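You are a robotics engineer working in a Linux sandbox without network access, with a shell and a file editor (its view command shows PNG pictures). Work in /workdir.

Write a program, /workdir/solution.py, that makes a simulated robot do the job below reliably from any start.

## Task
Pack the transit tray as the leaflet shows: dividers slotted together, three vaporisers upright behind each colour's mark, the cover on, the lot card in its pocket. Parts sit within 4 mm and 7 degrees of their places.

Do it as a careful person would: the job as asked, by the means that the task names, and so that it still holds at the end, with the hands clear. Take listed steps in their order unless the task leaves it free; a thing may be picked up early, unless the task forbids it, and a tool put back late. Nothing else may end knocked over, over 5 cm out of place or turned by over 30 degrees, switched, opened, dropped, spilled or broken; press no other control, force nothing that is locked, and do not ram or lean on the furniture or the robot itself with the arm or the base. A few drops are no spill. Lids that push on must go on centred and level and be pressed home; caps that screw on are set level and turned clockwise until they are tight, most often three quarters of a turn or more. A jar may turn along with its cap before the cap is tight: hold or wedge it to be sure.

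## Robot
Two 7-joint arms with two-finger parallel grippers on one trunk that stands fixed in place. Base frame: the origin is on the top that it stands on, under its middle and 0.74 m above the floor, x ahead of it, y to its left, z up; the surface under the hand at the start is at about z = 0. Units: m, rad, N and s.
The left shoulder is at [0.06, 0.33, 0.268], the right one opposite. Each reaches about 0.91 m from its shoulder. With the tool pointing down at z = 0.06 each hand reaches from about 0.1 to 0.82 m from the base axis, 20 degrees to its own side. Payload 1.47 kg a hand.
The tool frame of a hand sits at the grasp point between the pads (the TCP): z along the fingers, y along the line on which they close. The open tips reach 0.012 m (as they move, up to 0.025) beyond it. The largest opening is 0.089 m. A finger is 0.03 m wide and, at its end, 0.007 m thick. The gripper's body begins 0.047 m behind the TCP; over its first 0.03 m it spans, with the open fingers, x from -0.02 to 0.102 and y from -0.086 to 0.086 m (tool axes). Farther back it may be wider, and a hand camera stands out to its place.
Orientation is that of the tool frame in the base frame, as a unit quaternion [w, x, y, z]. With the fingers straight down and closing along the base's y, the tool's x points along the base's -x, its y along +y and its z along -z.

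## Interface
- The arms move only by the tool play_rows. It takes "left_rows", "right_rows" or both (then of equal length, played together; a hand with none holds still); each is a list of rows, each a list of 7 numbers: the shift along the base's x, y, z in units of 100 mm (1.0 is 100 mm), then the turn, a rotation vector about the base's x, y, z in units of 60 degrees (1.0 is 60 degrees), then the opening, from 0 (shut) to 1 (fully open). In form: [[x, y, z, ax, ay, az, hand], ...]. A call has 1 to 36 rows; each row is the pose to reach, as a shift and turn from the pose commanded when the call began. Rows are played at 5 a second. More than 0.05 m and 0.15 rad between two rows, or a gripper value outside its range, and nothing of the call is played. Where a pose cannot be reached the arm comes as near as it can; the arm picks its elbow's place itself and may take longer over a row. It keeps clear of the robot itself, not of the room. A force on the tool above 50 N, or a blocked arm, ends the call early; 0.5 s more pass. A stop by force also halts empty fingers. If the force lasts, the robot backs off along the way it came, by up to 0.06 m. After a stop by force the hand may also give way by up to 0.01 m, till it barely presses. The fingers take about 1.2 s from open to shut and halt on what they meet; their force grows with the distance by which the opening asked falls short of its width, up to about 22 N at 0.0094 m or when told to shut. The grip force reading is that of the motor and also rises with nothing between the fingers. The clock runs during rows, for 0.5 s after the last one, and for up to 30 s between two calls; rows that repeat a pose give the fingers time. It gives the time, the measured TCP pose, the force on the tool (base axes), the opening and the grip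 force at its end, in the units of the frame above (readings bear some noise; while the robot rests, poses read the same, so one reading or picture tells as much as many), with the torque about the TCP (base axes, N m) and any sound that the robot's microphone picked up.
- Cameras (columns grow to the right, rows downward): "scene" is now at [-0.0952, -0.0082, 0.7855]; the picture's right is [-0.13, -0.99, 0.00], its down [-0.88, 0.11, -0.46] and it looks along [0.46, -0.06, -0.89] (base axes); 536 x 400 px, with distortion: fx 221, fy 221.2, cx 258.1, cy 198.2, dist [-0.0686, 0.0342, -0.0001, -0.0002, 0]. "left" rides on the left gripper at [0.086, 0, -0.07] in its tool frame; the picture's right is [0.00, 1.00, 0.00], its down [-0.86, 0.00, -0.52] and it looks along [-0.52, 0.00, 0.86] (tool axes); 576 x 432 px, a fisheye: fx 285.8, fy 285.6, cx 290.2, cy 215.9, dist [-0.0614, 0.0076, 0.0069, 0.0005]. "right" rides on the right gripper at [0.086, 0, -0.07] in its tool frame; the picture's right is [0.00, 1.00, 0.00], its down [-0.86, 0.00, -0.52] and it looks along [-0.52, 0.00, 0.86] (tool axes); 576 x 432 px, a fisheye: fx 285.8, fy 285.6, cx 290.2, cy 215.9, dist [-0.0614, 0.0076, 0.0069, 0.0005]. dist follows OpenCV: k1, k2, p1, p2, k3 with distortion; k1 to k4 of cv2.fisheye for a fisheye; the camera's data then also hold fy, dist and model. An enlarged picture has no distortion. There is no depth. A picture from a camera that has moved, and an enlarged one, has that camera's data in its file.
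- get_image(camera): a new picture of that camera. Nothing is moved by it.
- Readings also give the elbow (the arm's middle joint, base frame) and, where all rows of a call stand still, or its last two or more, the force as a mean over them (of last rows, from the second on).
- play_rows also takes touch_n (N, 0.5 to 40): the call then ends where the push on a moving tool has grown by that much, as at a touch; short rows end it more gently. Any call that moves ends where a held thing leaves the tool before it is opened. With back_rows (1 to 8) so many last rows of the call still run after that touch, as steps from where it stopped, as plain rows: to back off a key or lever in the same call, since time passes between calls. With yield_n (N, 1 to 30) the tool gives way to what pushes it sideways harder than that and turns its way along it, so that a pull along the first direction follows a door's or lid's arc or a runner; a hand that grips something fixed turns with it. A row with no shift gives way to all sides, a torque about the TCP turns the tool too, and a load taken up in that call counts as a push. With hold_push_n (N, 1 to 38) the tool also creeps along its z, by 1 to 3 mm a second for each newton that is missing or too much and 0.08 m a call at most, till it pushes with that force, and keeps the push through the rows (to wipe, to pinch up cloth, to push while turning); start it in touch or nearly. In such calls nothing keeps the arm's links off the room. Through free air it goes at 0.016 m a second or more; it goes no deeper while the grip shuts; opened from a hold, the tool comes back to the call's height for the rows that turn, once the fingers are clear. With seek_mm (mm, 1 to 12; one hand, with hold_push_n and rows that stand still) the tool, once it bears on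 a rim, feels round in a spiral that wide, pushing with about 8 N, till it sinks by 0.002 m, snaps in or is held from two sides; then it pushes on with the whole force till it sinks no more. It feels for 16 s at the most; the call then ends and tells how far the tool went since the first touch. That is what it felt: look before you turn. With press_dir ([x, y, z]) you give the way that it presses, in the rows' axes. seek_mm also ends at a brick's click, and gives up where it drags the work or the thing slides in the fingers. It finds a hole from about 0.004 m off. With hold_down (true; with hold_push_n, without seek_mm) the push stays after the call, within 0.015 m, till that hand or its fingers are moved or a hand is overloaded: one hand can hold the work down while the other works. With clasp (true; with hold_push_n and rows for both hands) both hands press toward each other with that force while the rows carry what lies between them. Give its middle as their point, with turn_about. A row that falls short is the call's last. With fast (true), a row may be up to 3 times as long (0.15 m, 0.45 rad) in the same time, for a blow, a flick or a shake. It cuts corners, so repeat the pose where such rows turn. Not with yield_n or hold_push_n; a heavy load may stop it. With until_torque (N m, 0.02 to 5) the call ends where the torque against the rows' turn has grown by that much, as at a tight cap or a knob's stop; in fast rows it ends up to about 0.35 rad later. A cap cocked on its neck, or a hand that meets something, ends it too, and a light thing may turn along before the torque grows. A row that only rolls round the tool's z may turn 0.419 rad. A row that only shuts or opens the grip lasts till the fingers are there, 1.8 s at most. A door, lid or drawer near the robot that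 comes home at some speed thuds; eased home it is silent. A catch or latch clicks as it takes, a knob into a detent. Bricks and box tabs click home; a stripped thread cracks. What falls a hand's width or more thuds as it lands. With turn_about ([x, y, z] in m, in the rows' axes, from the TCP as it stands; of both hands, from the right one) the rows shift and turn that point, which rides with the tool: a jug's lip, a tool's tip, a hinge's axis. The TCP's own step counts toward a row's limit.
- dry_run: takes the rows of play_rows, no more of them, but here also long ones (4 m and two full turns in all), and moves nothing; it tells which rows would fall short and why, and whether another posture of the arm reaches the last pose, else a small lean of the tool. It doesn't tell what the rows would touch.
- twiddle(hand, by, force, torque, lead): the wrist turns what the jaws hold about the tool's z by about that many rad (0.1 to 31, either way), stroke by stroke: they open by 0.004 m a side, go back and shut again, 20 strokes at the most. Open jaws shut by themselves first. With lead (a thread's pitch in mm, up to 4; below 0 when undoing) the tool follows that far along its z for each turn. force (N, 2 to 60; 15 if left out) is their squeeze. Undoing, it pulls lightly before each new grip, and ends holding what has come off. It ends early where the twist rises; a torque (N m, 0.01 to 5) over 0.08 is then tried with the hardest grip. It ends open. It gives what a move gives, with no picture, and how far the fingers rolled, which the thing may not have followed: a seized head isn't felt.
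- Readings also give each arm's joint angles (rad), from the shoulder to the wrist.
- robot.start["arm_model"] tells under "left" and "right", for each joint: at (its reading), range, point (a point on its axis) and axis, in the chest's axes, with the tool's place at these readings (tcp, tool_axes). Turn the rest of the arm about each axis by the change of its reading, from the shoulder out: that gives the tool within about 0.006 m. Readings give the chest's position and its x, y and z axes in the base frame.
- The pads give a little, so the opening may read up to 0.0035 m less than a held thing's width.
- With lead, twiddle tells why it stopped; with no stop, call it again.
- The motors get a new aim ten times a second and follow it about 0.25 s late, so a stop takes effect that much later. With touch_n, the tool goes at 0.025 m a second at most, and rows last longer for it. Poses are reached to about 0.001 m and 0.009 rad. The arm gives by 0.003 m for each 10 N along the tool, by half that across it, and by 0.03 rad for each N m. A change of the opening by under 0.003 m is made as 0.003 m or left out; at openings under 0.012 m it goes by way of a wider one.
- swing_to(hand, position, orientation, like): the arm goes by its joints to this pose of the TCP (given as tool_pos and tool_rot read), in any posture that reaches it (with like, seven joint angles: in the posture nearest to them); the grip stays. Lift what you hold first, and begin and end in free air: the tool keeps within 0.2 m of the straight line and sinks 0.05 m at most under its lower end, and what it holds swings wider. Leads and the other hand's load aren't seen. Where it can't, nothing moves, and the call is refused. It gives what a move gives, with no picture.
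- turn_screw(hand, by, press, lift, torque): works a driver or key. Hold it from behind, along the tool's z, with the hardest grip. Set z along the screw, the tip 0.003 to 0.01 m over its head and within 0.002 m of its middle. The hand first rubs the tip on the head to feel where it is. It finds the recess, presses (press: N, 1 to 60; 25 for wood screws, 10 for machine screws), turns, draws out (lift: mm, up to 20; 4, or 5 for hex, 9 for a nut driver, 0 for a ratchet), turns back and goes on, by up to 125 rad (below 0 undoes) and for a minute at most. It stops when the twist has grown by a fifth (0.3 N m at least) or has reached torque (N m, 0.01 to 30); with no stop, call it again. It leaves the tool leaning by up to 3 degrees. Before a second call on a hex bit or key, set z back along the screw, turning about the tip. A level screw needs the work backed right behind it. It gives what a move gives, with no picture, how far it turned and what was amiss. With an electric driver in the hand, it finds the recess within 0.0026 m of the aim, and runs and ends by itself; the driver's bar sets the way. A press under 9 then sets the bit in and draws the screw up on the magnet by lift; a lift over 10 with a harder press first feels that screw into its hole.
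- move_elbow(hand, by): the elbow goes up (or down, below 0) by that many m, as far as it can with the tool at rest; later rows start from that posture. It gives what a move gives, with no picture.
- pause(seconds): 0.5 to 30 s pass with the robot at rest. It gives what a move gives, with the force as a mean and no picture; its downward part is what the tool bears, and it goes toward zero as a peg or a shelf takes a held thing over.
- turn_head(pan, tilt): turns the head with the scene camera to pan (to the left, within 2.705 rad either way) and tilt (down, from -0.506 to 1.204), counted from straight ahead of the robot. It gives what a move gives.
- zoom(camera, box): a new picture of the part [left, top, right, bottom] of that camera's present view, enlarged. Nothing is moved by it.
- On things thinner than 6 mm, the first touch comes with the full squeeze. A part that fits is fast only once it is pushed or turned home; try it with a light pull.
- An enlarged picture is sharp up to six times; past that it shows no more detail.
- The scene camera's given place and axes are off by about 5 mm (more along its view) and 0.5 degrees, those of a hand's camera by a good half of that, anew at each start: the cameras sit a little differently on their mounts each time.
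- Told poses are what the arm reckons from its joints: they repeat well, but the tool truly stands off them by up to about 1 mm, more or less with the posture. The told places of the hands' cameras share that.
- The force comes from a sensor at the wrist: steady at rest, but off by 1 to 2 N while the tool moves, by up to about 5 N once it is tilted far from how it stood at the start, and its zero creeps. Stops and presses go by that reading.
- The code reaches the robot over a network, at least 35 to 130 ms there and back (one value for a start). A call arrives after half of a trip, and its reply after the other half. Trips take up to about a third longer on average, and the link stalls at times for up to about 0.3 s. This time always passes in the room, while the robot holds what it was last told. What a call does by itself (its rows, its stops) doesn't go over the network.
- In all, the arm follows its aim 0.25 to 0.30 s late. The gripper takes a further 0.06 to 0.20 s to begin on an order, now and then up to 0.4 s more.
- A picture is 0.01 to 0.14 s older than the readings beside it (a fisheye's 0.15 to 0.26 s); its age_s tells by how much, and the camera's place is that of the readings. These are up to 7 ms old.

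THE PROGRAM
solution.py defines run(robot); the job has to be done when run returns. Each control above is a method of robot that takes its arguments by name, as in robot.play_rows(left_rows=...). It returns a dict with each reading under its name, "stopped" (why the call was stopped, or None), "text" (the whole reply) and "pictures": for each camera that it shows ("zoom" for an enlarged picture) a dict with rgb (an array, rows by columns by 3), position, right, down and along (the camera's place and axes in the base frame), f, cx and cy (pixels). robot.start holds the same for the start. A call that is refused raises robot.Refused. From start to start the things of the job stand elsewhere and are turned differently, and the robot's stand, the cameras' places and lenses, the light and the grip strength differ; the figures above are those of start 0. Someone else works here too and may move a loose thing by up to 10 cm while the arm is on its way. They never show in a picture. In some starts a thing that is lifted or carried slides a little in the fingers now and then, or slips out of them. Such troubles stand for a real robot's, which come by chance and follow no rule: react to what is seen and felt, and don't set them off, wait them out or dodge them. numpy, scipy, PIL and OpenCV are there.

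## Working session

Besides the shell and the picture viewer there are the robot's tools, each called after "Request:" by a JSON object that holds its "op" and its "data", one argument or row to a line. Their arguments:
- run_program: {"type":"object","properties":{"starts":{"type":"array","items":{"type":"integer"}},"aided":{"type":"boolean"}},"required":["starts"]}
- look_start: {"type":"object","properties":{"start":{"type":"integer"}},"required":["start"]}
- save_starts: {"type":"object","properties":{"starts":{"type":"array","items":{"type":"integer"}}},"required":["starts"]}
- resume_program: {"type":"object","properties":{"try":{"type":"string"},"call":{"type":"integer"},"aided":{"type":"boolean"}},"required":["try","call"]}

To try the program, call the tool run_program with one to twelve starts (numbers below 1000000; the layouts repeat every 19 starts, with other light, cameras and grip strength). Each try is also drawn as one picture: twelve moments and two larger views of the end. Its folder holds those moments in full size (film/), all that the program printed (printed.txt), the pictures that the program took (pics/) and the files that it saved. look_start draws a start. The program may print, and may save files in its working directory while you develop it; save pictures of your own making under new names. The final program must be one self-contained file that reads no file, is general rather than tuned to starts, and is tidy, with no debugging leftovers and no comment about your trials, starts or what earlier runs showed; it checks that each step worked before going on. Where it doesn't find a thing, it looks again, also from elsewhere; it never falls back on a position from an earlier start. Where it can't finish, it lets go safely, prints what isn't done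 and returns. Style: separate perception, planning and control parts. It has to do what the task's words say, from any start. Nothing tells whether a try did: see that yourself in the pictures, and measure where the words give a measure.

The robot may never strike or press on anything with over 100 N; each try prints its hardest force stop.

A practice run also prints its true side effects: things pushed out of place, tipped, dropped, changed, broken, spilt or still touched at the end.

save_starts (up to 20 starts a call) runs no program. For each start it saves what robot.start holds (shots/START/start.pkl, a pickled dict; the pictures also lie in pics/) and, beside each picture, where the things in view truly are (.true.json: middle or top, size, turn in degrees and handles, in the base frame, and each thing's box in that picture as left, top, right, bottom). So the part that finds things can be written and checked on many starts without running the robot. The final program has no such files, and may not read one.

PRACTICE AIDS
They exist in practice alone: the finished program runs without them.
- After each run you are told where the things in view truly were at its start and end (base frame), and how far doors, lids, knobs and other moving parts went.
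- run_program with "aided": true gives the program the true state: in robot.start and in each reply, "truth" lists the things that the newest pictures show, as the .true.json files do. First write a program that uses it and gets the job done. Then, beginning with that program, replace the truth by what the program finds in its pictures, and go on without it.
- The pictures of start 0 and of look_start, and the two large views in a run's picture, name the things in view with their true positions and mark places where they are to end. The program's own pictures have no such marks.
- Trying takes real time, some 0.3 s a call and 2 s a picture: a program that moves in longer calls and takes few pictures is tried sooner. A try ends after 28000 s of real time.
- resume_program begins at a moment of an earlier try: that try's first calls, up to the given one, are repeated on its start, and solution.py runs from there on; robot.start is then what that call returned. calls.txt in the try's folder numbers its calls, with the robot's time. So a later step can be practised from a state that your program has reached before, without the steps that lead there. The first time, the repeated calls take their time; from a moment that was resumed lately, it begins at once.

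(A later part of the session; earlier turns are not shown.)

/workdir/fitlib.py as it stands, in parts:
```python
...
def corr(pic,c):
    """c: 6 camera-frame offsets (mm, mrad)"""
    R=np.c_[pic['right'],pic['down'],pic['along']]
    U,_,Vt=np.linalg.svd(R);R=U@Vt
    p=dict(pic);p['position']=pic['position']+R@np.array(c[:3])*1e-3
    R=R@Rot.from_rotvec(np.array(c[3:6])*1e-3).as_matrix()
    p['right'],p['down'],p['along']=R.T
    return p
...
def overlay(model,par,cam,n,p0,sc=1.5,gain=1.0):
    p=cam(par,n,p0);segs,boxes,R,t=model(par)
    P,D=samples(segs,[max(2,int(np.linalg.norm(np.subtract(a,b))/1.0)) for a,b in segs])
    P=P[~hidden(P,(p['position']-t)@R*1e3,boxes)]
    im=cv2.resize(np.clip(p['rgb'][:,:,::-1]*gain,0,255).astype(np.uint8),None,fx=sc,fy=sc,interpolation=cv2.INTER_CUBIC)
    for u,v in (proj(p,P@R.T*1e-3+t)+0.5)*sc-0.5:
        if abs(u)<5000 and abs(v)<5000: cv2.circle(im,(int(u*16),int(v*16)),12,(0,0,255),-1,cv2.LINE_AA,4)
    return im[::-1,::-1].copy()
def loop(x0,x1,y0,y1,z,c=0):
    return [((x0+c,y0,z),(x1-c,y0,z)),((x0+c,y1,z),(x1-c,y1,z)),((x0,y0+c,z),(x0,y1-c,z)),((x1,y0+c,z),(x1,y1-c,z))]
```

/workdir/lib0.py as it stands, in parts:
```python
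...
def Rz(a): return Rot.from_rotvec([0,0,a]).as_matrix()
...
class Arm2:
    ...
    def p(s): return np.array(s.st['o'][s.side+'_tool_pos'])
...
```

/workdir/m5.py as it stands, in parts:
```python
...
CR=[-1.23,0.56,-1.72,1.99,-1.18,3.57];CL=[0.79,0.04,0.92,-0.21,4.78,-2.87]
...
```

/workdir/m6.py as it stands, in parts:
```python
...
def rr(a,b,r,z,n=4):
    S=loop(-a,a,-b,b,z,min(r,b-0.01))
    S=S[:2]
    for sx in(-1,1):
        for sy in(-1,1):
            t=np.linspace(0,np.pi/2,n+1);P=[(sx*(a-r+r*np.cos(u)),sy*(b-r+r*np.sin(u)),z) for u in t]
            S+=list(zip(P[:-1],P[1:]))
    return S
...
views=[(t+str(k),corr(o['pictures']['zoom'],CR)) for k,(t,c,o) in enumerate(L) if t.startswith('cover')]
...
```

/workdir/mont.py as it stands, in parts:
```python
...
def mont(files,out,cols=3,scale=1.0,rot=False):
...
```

View /workdir/v/b.png

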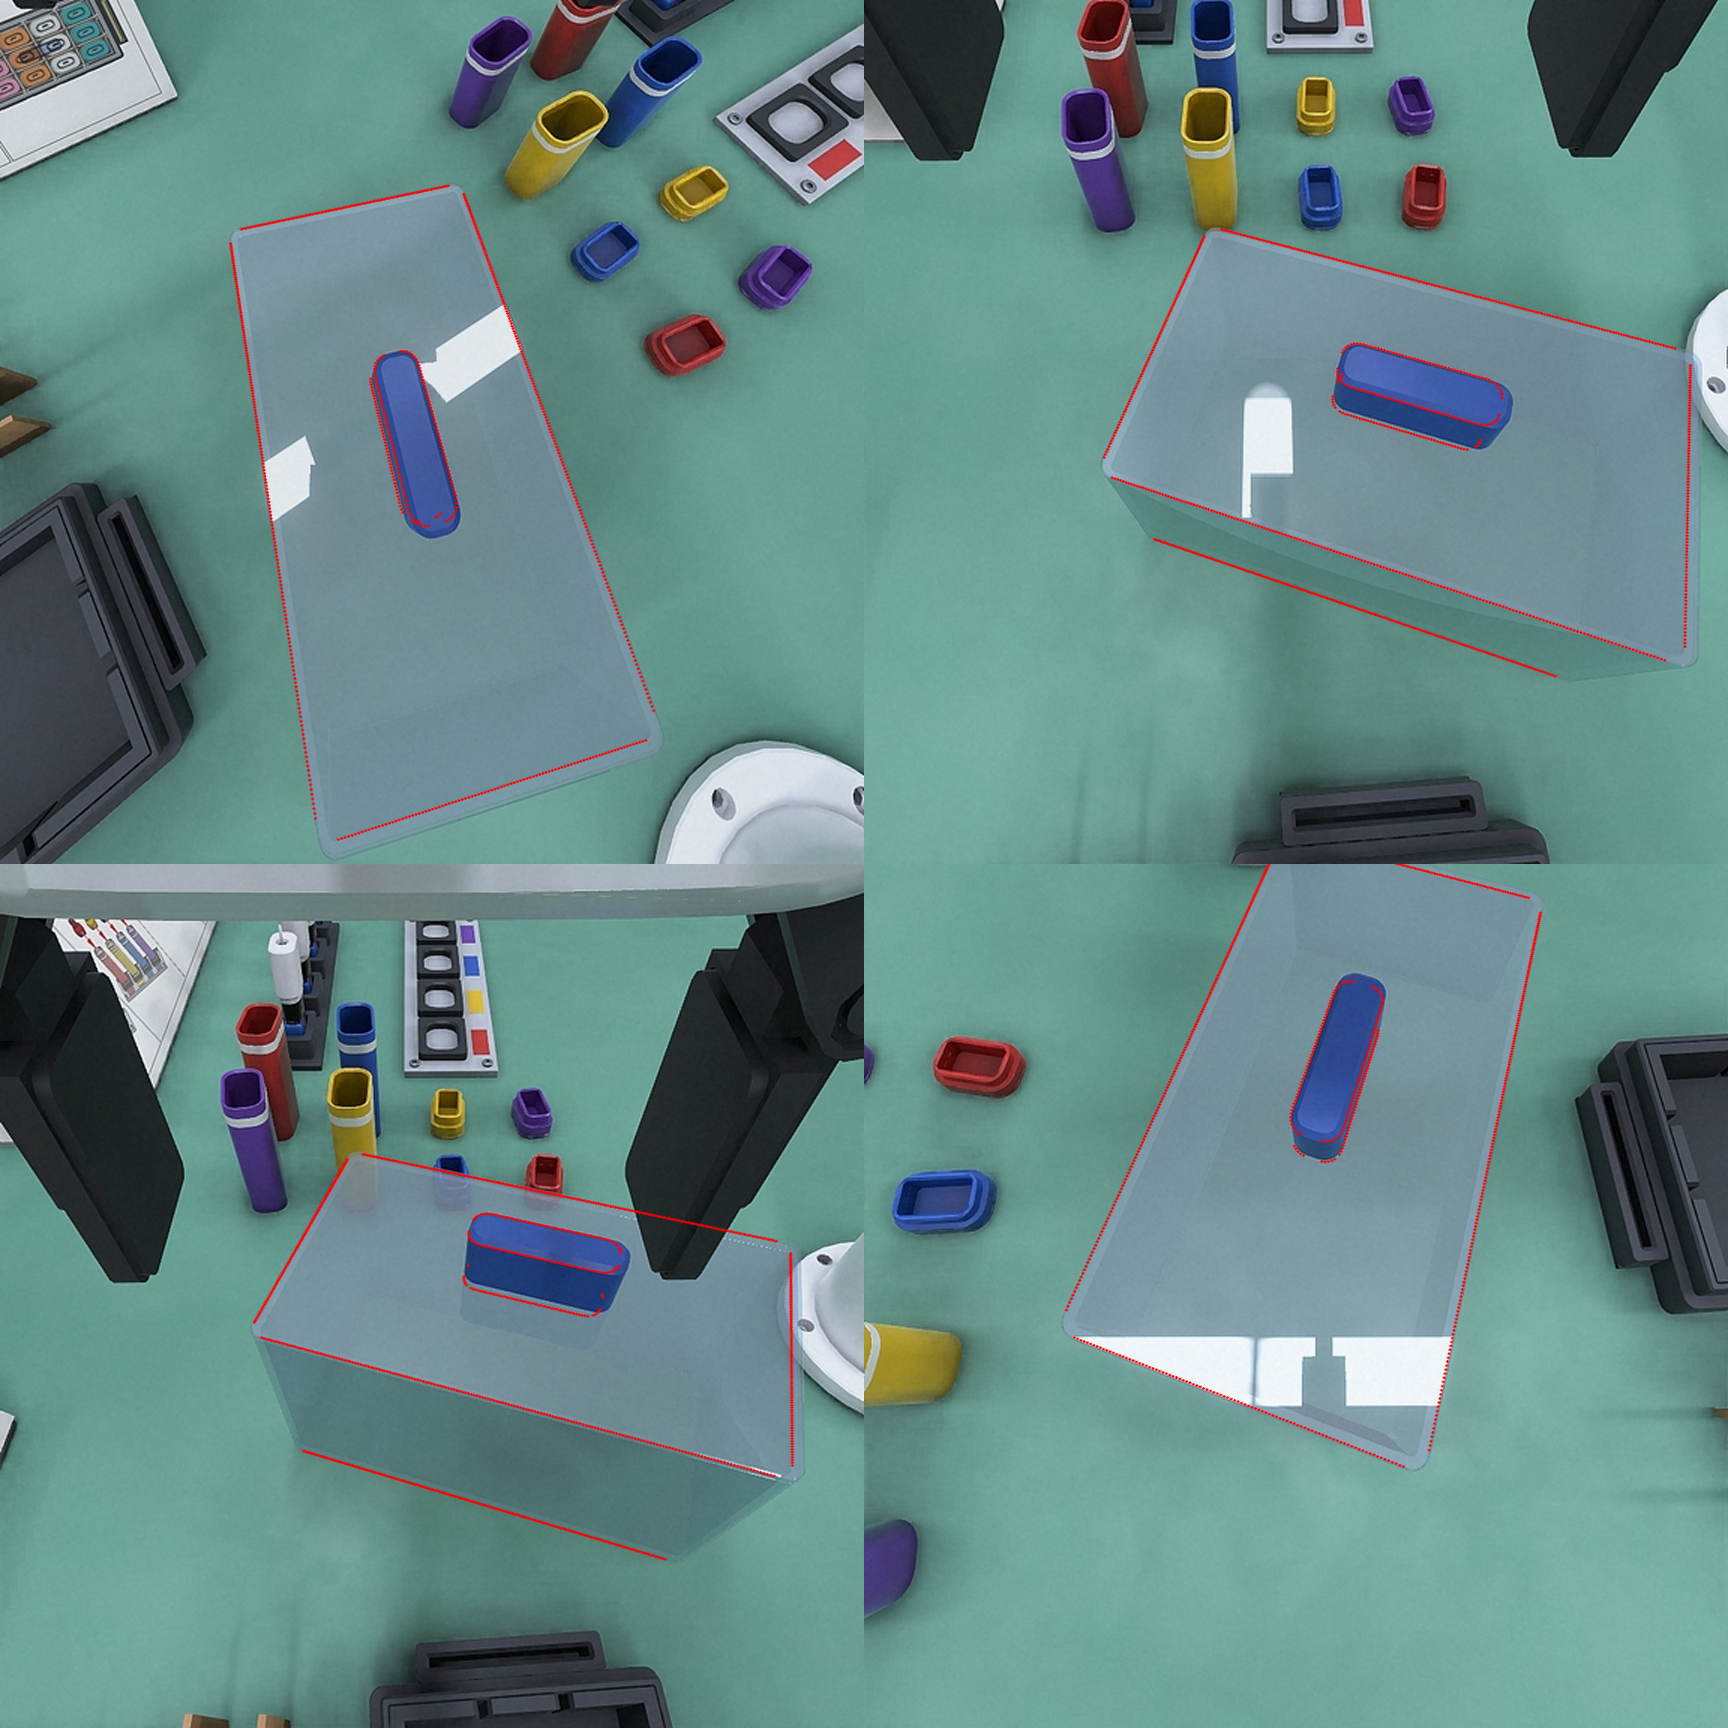

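View /workdir/v/a.png

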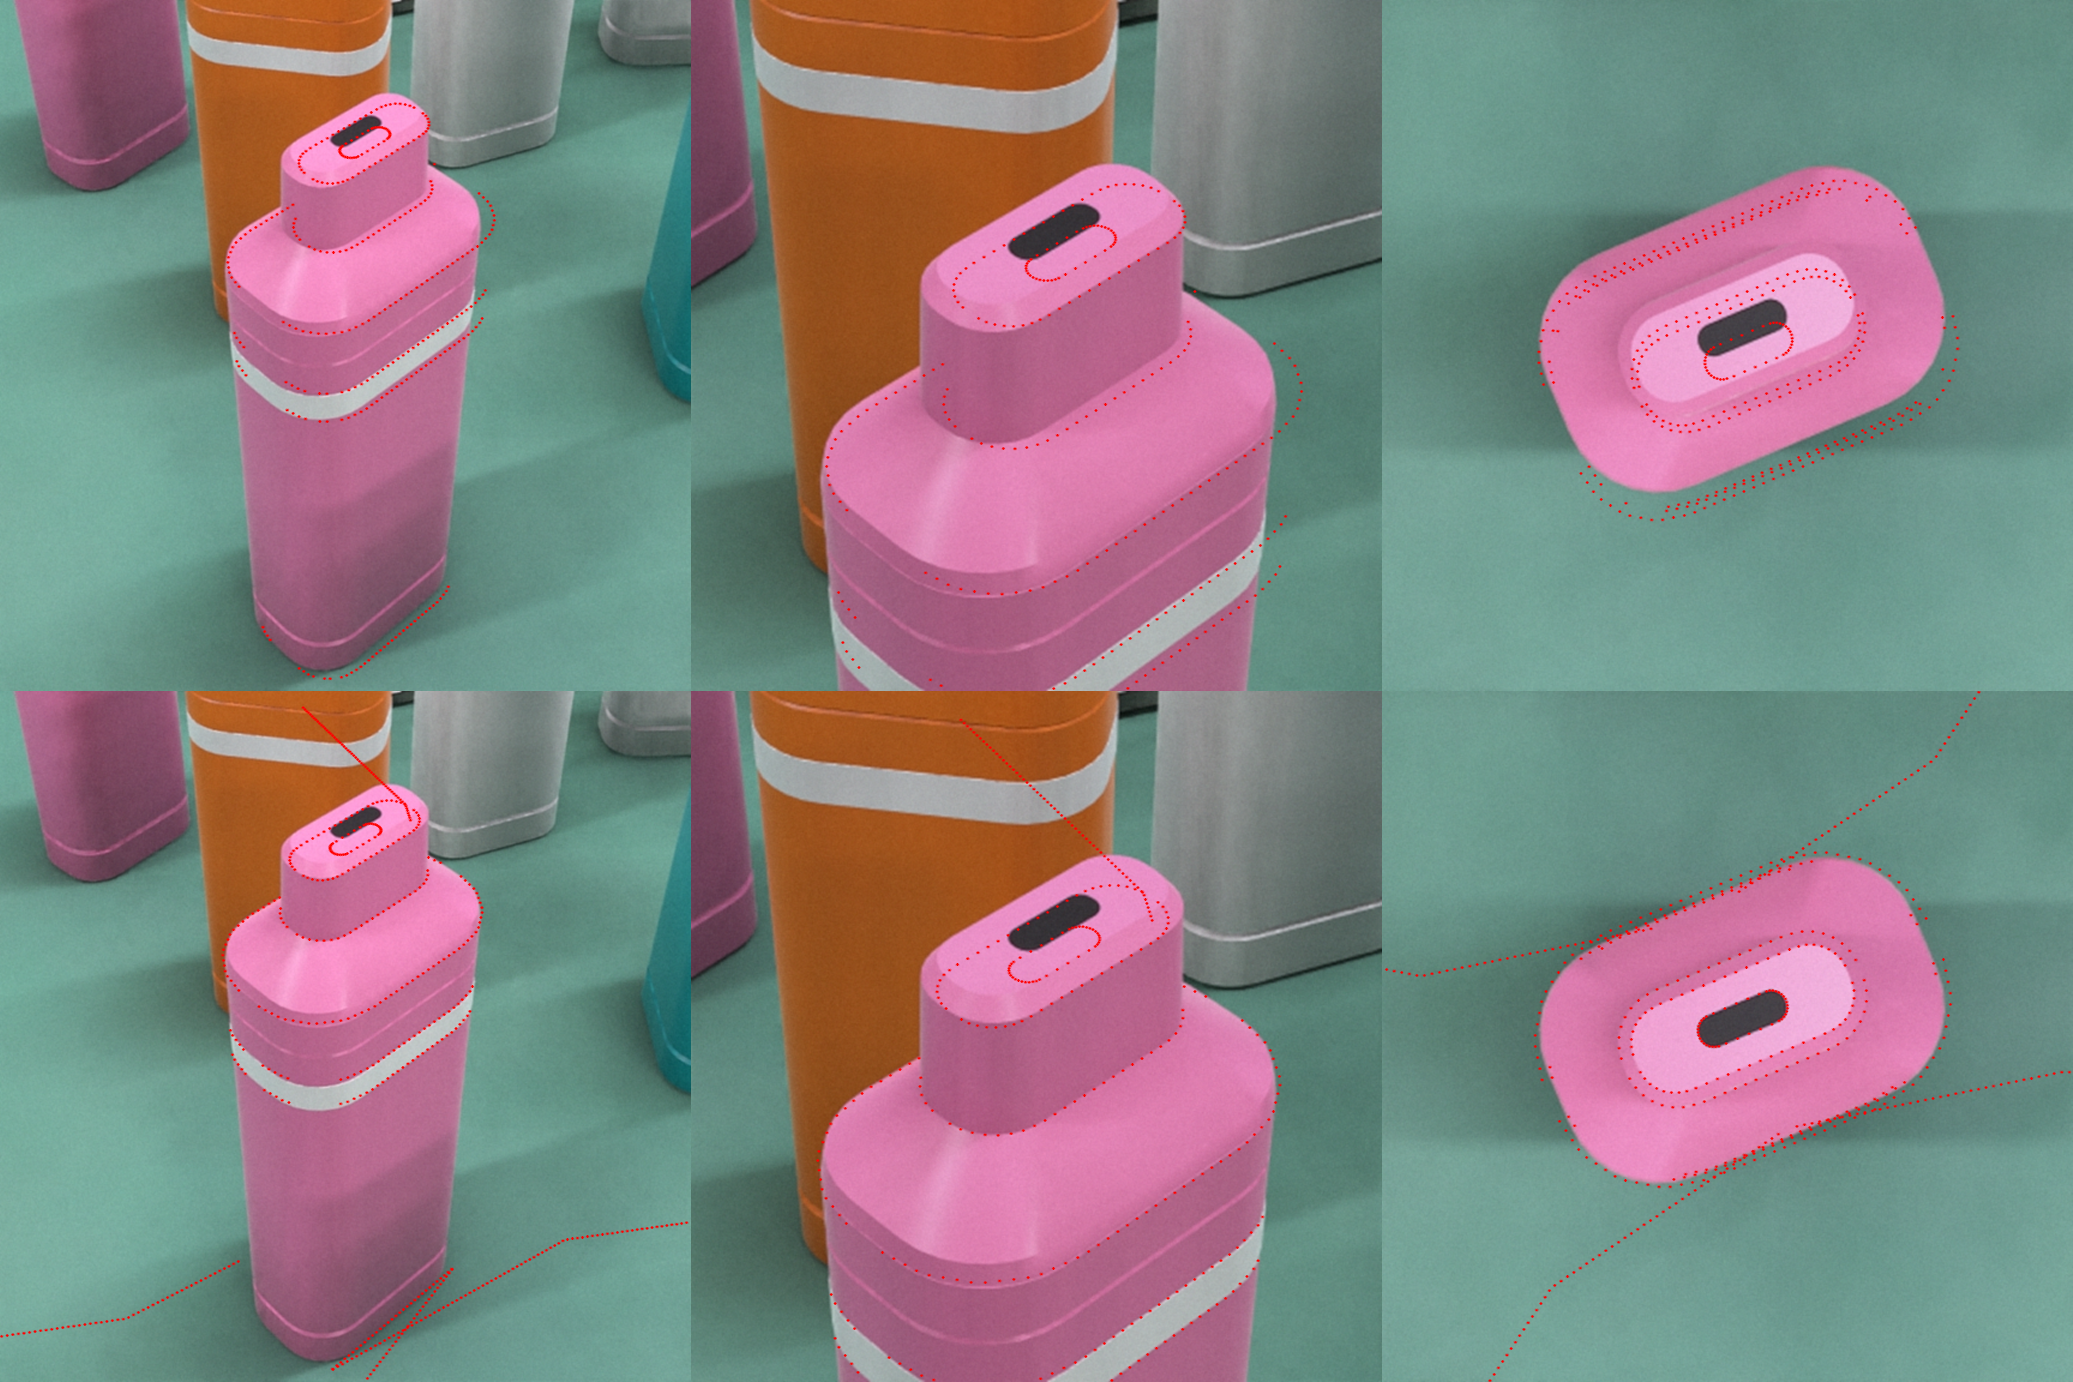

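```bash
cd /workdir; cat > m8.py <<'EOF'
from m7 import *
import m6
par=dict(x=356.04,y=175.5,yaw=-67.1,H=109.3,sa=4.1,sb=1.45,ta=10,tb=4,ma=11.2,mb=5.2,mr=5,mz=97.5,a=19,b=12,r=9,z1=91.5,b0=73,b1=78,fa=18,fb=11,fr=8)
par,cam=fit(vap,par,[k for k in par if k not in('fa','fb','fr')],views,[0.8,0.7,.5,0.4],step=1)
print({k:float(round(v,2)) for k,v in par.items()})
ims=[overlay(vap,par,cam,n,p,sc=1.0) for n,p in views]
def cover(p):
    S=loop(-p['a'],p['a'],-p['b'],p['b'],p['h'],5)+loop(-p['a'],p['a'],-p['b'],p['b'],0,5)
    S+=rr(p['ha'],p['hb'],p['hr'],p['h'])+rr(p['ha'],p['hb'],p['hr'],p['hz'])
    B=[((-p['ha']+3,-p['hb'],p['h']-2),(p['ha']-3,p['hb'],p['hz']-0.1)),((-p['ha'],-p['hb']+3,p['h']-2),(p['ha'],p['hb']-3,p['hz']-0.1)),((-p['a'],-p['b'],-5),(p['a'],p['b'],p['h']))]
    return S,B,Rz(np.radians(p['yaw'])),np.array([p['x'],p['y'],0])*1e-3
par=dict(x=282.2,y=-284.8,yaw=-17.9,a=95.5,b=53.3,h=96,ha=27.5,hb=7.2,hr=6,hz=118)
par,cam=fit(cover,par,list(par),m6.views,[1,0.7,0.5,0.5],step=2)
print({k:float(round(v,2)) for k,v in par.items()})
ims+=[overlay(cover,par,cam,n,p,sc=1.) for n,p in m6.views[:3]]
def rack(p):
    S=[];B=[];t=p['t']/2
    for k in range(6):
        y=24*k*p['s']+p.get('dy%d'%k,0);a=[p['L'],p['L'],p['S'],p['S'],p['S'],p['C']][k];h=p['h'] if k<5 else p['hc'];tt=t if k<5 else p['tc']/2
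        xs=[-a,-44.5-1.5,-41+1.5,-3.5,3.5,41-1.5,44.5+1.5,a] if k<2 else [-a,a]
        for x0,x1 in zip(xs[::2],xs[1::2]):
            for e in(-1,1): S+=[((x0+1,y+e*tt,h),(x1-1,y+e*tt,h))]
        for e in(-1,1): S+=[((e*a,y-tt,25),(e*a,y-tt,h-1)),((e*a,y-tt+0.3,h),(e*a,y+tt-0.3,h))]
        if k==0:
            for g in(-42.6,0,42.6):
                for e in(-1,1): S+=[((g+e*p['gw']/2,y-tt,30),(g+e*p['gw']/2,y-tt,46))]
                S+=[((g-1.2,y-tt,p['sz']),(g+1.2,y-tt,p['sz']))]
        B.append(((-a,y-tt-0.3,4),(a,y+tt+0.3,h+0.3)))
    return S,B,Rz(np.radians(p['yaw'])),np.array([p['x'],p['y'],0])*1e-3
rv=[(n,corr(V[n],CR)) for n in('rackfront','rackfrontz','racktop','racksidez','front','top')]
par=dict(x=379.5,y=-56.8,yaw=-91,t=2.6,s=1,L=88,S=45.6,C=30,h=50,hc=56,tc=2,gw=3.4,sz=27)
par,cam=fit(rack,par,['x','y','yaw'],rv,[1.2,1,0.7],step=2)
par,cam=fit(rack,par,list(par)+['dy%d'%k for k in range(6)],rv,[1,0.7,0.5,0.5],step=2,prior={'dy%d'%k:(0,0.5) for k in range(6)})
print({k:float(round(v,2)) for k,v in par.items()})
ims+=[overlay(rack,par,cam,n,p,sc=1.) for n,p in rv[1:4]]
mont.mont(ims,'v/a.png',3)
EOF
python3 m8.py | tail -22
```

```text
r 1 n 729 med 0.105
r 0.7 n 672 med 0.075
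r 0.5 n 674 med 0.068
{'x': 356.04, 'y': 175.51, 'yaw': -67.08, 'H': 106.64, 'sa': 4.14, 'sb': 1.43, 'ta': 10.14, 'tb': 4.0, 'ma': 11.72, 'mb': 5.57, 'mr': 5.06, 'mz': 97.46, 'a': 19.76, 'b': 12.62, 'r': 11.03, 'z1': 90.1, 'b0': 72.89, 'b1': 78.17, 'fa': -121.74, 'fb': 11.73, 'fr': -137.83}
r 0.8 n 714 med 0.093
r 0.7 n 674 med 0.052
r 0.5 n 624 med 0.044
r 0.4 n 599 med 0.041
{'x': 356.0, 'y': 175.55, 'yaw': -67.03, 'H': 109.56, 'sa': 4.06, 'sb': 1.43, 'ta': 10.02, 'tb': 3.95, 'ma': 11.68, 'mb': 5.57, 'mr': 5.02, 'mz': 97.49, 'a': 18.83, 'b': 11.8, 'r': 8.94, 'z1': 91.13, 'b0': 71.52, 'b1': 76.88, 'fa': 18.0, 'fb': 11.0, 'fr': 8.0}
r 1 n 1398 med 0.291
r 0.7 n 1486 med 0.28
r 0.5 n 1501 med 0.263
r 0.5 n 1500 med 0.272
{'x': 281.92, 'y': -284.74, 'yaw': -17.92, 'a': 95.53, 'b': 53.24, 'h': 95.73, 'ha': 28.02, 'hb': 8.05, 'hr': 5.99, 'hz': 119.03}
r 1.2 n 2611 med 0.169
r 1 n 2755 med 0.16
r 0.7 n 2675 med 0.15
r 1 n 2791 med 0.135
r 0.7 n 2739 med 0.113
r 0.5 n 2737 med 0.104
r 0.5 n 2735 med 0.105
{'x': 379.65, 'y': -56.43, 'yaw': -90.42, 't': 2.66, 's': 1.0, 'L': 87.89, 'S': 45.64, 'C': 29.99, 'h': 49.89, 'hc': 55.67, 'tc': 2.43, 'gw': 3.41, 'sz': 27.54, 'dy0': 0.0, 'dy1': 0.01, 'dy2': -0.01, 'dy3': -0.03, 'dy4': 0.01, 'dy5': 0.01}
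```

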